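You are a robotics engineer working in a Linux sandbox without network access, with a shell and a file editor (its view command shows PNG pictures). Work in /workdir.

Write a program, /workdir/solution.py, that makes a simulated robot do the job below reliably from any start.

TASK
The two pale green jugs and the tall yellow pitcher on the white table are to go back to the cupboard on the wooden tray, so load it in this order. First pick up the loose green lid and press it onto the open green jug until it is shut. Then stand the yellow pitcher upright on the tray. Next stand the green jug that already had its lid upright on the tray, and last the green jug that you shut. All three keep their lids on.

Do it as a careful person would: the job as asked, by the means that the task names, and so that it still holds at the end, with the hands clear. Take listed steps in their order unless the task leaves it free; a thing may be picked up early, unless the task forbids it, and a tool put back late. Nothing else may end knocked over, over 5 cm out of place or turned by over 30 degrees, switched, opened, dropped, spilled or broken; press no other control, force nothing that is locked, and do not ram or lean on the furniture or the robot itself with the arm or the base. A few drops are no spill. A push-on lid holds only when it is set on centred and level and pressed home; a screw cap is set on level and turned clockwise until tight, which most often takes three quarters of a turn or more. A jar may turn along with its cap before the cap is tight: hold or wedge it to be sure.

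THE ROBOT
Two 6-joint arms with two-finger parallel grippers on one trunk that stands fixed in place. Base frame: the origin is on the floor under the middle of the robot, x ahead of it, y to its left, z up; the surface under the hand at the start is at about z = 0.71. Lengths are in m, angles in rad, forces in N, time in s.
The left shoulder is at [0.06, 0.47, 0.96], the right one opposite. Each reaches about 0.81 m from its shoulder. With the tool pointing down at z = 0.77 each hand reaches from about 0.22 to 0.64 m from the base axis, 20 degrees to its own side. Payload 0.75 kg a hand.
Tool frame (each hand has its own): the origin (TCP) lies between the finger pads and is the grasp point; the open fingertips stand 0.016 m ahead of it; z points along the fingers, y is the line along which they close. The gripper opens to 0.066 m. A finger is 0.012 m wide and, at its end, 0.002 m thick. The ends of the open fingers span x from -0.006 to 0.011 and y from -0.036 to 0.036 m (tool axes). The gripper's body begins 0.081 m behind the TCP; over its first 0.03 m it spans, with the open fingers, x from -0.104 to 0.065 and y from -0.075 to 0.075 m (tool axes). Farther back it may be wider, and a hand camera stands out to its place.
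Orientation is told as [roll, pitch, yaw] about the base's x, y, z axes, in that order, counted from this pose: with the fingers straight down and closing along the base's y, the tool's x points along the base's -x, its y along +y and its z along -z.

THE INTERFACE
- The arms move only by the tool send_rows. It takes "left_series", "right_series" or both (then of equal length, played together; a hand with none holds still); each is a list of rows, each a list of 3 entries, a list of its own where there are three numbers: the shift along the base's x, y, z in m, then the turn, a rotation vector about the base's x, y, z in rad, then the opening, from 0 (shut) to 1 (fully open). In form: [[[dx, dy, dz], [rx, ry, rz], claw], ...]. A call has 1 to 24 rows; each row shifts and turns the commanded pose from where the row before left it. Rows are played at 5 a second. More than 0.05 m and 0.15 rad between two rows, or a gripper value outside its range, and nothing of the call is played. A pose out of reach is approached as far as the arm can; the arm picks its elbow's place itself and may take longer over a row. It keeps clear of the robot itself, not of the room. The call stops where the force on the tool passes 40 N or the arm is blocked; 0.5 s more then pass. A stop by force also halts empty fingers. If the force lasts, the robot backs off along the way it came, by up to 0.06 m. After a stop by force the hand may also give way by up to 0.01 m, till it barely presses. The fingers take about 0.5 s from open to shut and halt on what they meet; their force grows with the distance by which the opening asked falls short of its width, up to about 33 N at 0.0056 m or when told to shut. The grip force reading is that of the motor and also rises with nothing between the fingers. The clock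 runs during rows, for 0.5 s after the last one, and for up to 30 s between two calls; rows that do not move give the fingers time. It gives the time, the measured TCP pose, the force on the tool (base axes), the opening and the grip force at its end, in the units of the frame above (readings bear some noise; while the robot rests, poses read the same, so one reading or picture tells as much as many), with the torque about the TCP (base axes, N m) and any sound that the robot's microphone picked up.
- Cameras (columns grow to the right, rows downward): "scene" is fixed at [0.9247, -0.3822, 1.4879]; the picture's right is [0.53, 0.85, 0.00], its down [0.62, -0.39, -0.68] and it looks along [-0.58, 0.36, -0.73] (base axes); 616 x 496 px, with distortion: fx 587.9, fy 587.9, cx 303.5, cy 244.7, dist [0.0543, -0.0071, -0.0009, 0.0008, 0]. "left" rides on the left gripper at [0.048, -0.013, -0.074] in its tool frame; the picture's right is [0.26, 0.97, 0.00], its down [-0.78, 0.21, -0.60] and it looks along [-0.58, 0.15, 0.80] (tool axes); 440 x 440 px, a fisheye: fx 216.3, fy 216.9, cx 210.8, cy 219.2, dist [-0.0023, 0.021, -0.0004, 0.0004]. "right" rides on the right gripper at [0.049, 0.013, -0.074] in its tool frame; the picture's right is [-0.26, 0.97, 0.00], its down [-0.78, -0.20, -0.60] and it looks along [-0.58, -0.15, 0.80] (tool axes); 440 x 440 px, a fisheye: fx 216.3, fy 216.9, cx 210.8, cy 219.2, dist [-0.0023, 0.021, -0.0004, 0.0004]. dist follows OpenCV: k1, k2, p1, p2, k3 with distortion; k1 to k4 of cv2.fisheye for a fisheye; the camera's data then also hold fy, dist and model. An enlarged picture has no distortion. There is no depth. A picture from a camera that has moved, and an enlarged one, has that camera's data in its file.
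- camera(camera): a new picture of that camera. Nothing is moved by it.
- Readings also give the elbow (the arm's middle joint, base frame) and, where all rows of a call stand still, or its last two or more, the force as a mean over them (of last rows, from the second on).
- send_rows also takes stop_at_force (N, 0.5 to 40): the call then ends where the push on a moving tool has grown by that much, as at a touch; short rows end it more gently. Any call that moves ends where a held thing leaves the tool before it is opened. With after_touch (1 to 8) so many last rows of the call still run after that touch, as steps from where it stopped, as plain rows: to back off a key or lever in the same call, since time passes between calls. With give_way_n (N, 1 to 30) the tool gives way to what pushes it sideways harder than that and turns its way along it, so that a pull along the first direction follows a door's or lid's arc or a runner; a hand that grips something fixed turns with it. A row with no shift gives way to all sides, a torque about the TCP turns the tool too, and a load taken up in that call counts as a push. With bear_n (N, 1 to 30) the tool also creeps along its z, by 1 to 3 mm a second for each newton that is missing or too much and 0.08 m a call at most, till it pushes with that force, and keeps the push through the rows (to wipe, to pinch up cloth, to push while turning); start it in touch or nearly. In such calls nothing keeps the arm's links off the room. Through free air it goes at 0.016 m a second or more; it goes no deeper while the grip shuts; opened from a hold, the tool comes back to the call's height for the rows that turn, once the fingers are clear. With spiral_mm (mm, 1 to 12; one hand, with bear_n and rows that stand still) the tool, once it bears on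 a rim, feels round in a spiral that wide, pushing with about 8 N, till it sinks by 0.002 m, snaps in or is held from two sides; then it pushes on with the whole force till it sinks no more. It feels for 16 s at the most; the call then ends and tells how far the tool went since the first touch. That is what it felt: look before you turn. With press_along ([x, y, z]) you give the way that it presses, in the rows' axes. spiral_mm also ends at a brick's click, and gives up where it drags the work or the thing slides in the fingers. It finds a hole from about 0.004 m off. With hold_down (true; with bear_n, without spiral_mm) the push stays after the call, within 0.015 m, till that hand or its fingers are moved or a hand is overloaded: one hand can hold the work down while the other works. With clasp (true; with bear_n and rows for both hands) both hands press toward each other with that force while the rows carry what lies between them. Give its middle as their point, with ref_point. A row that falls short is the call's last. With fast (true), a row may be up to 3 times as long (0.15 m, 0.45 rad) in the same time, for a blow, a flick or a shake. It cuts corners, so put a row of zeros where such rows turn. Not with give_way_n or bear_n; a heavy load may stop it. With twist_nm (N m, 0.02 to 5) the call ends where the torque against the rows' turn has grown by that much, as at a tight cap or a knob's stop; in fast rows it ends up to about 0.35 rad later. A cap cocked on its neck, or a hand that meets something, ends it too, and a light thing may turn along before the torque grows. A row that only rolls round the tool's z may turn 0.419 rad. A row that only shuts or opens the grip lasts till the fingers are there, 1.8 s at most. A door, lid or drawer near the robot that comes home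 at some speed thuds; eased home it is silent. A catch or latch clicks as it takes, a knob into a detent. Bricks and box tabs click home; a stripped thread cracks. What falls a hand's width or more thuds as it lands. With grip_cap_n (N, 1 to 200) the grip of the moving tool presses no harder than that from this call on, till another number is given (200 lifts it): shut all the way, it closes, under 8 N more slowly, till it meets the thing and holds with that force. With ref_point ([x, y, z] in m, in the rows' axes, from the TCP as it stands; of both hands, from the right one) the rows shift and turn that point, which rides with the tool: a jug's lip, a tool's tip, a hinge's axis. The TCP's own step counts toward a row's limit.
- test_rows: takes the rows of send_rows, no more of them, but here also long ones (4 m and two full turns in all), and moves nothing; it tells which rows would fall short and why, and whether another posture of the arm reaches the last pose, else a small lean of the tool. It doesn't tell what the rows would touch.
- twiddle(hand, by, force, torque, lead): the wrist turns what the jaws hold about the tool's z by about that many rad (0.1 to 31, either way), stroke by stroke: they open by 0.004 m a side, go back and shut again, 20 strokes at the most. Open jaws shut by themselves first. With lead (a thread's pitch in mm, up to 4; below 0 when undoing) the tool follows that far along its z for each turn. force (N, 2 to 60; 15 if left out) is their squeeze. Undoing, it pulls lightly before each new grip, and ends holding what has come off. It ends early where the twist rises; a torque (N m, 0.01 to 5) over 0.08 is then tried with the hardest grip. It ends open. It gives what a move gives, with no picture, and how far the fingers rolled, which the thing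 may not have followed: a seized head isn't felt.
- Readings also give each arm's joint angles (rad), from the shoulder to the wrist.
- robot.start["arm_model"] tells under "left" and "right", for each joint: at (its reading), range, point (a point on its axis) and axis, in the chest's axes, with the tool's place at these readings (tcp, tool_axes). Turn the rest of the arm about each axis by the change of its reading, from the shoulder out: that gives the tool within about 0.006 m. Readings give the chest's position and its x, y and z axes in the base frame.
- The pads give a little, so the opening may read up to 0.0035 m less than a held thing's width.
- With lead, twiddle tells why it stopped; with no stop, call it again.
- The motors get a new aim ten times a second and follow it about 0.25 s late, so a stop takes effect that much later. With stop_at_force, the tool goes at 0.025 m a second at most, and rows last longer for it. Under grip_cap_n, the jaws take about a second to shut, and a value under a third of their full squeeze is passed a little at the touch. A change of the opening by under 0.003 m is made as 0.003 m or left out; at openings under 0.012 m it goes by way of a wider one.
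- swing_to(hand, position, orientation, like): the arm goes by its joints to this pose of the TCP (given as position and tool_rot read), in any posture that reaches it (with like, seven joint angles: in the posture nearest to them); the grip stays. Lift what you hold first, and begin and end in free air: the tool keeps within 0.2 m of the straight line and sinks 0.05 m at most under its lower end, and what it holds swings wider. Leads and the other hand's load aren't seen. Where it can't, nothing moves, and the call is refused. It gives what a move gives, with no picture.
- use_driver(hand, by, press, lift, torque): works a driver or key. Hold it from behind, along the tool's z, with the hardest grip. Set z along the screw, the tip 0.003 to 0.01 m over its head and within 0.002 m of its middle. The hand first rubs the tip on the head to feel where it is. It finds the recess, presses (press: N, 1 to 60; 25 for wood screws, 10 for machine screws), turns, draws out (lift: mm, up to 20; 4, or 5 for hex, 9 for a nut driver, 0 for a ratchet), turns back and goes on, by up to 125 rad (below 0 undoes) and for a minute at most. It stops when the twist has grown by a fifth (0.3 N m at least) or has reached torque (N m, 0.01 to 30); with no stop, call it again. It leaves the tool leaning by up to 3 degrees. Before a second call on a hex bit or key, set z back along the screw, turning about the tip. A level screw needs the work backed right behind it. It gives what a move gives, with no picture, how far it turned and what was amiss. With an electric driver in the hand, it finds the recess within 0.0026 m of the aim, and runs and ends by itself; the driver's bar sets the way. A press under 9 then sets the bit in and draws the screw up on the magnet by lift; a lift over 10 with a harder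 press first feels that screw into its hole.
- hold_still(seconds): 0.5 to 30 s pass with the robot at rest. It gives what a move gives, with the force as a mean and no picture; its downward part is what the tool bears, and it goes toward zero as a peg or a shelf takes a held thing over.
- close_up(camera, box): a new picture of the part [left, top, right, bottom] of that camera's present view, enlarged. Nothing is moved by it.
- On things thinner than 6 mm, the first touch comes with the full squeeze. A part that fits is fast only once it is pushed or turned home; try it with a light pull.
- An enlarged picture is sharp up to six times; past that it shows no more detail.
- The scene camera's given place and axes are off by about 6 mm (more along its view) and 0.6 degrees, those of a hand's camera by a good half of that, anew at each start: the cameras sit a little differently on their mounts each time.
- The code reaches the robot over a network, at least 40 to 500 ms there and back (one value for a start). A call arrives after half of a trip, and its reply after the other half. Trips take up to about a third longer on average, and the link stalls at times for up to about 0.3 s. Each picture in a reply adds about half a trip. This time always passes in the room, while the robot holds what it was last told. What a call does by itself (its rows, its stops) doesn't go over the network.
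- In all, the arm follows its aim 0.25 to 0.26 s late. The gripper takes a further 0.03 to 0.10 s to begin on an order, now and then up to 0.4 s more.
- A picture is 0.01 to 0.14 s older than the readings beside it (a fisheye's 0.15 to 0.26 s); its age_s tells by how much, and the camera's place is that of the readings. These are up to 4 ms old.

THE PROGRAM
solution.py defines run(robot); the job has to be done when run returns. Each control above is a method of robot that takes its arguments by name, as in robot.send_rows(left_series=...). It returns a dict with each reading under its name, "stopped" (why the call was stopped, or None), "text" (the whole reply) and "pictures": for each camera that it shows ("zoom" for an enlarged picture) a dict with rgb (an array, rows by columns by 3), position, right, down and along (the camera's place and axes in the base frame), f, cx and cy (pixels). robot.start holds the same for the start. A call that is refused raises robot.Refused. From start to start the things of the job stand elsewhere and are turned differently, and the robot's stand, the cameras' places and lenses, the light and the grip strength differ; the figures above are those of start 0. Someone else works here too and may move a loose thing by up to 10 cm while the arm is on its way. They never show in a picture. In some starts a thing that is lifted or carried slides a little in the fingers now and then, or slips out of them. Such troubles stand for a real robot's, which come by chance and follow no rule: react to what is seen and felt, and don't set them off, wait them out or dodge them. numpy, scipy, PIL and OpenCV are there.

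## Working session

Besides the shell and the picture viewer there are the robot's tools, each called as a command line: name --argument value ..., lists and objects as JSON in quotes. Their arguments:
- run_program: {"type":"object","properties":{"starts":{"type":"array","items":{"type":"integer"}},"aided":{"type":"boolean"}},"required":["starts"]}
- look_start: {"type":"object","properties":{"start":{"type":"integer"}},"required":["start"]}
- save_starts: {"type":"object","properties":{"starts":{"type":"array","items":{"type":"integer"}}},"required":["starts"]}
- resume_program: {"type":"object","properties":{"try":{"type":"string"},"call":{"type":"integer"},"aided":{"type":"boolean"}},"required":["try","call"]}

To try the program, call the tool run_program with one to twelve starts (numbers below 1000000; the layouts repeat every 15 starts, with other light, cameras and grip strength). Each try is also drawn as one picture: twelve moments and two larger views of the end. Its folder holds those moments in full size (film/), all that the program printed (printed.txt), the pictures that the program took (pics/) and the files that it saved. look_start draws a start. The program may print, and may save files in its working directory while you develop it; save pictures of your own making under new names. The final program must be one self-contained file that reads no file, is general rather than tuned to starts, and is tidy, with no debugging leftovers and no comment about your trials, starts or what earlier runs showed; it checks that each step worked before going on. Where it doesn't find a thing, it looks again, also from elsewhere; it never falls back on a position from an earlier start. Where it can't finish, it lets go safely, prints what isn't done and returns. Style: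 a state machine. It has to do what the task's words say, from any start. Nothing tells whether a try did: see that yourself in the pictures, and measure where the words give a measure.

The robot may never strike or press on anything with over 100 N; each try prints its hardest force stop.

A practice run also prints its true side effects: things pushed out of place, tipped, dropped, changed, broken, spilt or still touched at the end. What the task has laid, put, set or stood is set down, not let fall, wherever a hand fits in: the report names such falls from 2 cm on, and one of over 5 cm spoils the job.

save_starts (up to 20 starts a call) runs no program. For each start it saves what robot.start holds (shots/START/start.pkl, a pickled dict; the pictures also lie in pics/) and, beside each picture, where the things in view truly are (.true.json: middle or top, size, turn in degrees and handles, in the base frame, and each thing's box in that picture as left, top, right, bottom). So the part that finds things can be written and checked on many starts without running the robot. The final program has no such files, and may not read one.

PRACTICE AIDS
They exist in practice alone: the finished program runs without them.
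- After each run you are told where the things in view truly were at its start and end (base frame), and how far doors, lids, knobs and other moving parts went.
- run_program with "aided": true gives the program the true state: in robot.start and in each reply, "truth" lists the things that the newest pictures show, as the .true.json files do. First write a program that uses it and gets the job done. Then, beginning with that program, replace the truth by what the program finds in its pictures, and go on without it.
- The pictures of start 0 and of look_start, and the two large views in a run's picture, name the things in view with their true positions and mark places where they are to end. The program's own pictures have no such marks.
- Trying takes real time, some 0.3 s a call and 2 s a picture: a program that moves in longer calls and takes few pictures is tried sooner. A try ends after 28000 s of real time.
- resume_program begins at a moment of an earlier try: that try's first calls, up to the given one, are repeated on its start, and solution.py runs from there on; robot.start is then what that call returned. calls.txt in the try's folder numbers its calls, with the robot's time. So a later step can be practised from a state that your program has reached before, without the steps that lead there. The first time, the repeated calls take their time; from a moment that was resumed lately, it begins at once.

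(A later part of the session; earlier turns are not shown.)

View /workdir/tmp/m.png

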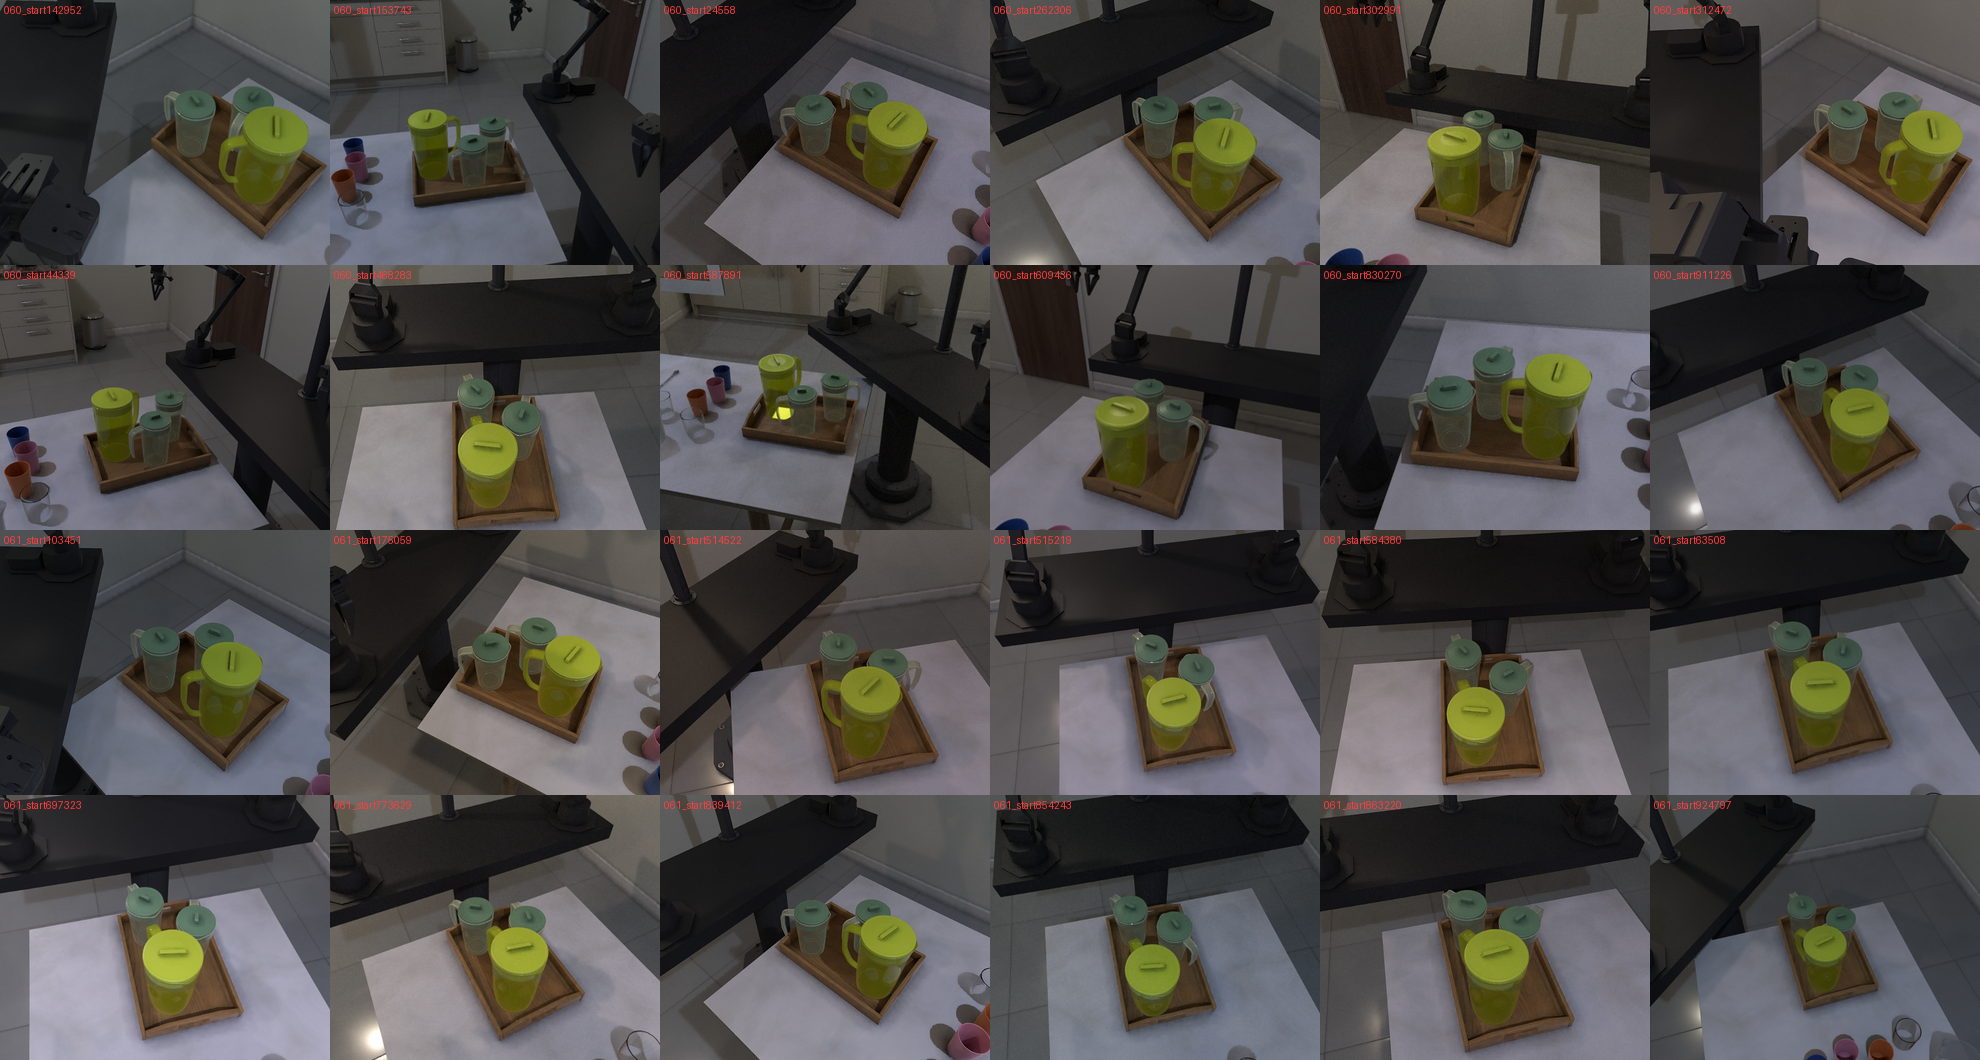

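View /workdir/runs/060_start830270/film.png

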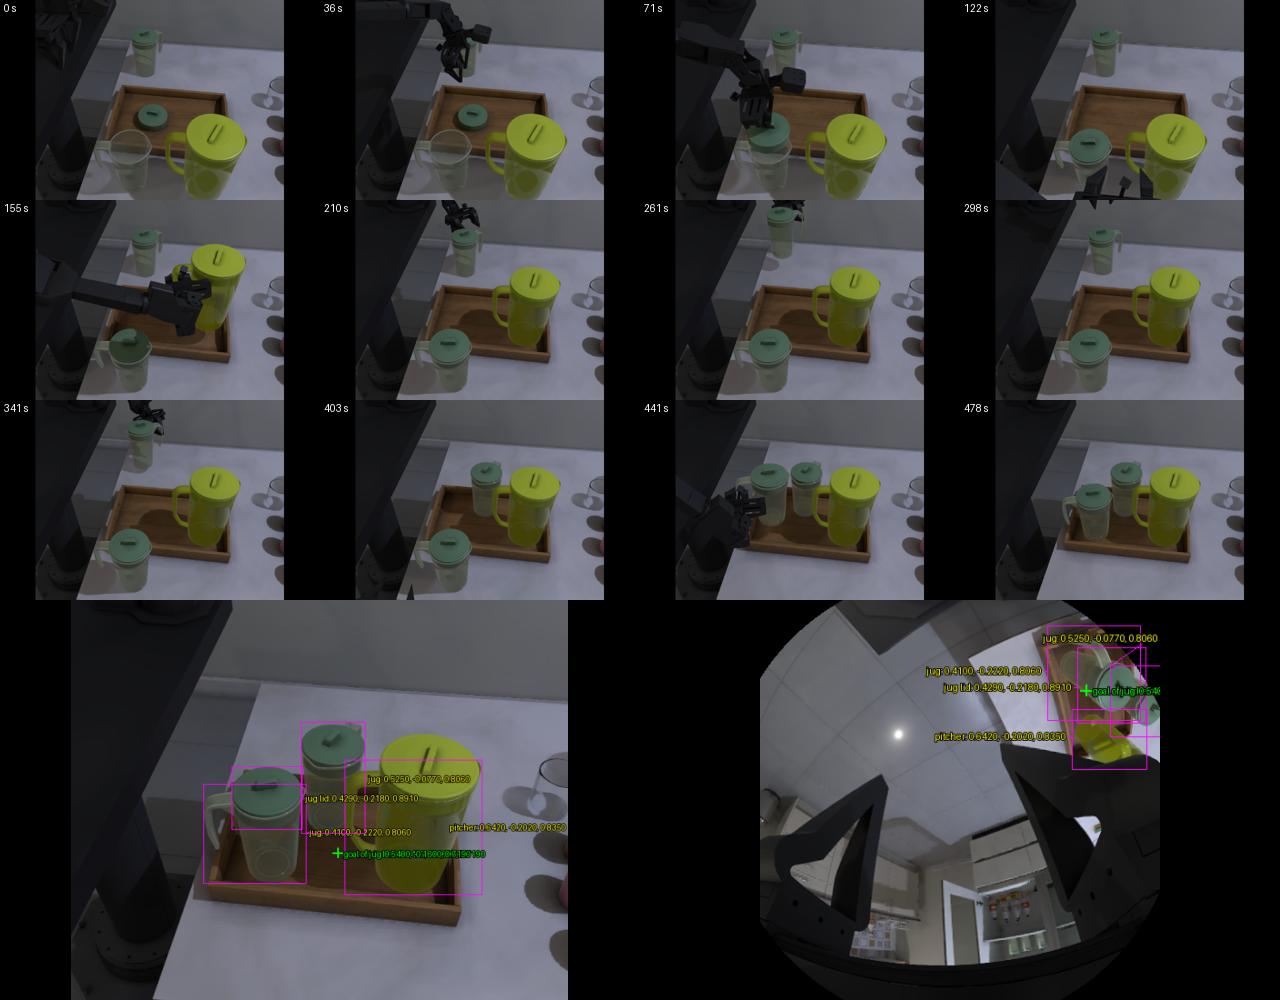

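```bash
cd /workdir; head -14 solution.py; grep -n "print(\|open(\|pickle\|import \|truth\|sleep" solution.py; grep -n -i "trial\|earlier run\|debug\|practice\|layout" solution.py; python -c "import ast;ast.parse(open('solution.py').read());print('parses')"; cmp solution.py runs/061_start839412/solution.py && echo same as tested
```

```text
"""Shuts the open jug with the loose lid, then stands the pitcher and both jugs on the tray.

The things are found by matching their outlines in the pictures of all three cameras. One filter keeps their
poses together with the errors of the arms and cameras, so that the hands go where the things are seen. The lid
is pinched by its rib; the vessels are carried by their handles, low and upright. Job is the state machine.
"""
from enum import Enum
from itertools import product

import cv2
import numpy as np
from scipy.spatial.transform import Rotation

TABLE_Z = 0.71
7:from enum import Enum
8:from itertools import product
10:import cv2
11:import numpy as np
12:from scipy.spatial.transform import Rotation
1365:                print(f'{state.value}: {setback}')
1369:            print('Not done:', STEPS[name])
parses
same as tested
```

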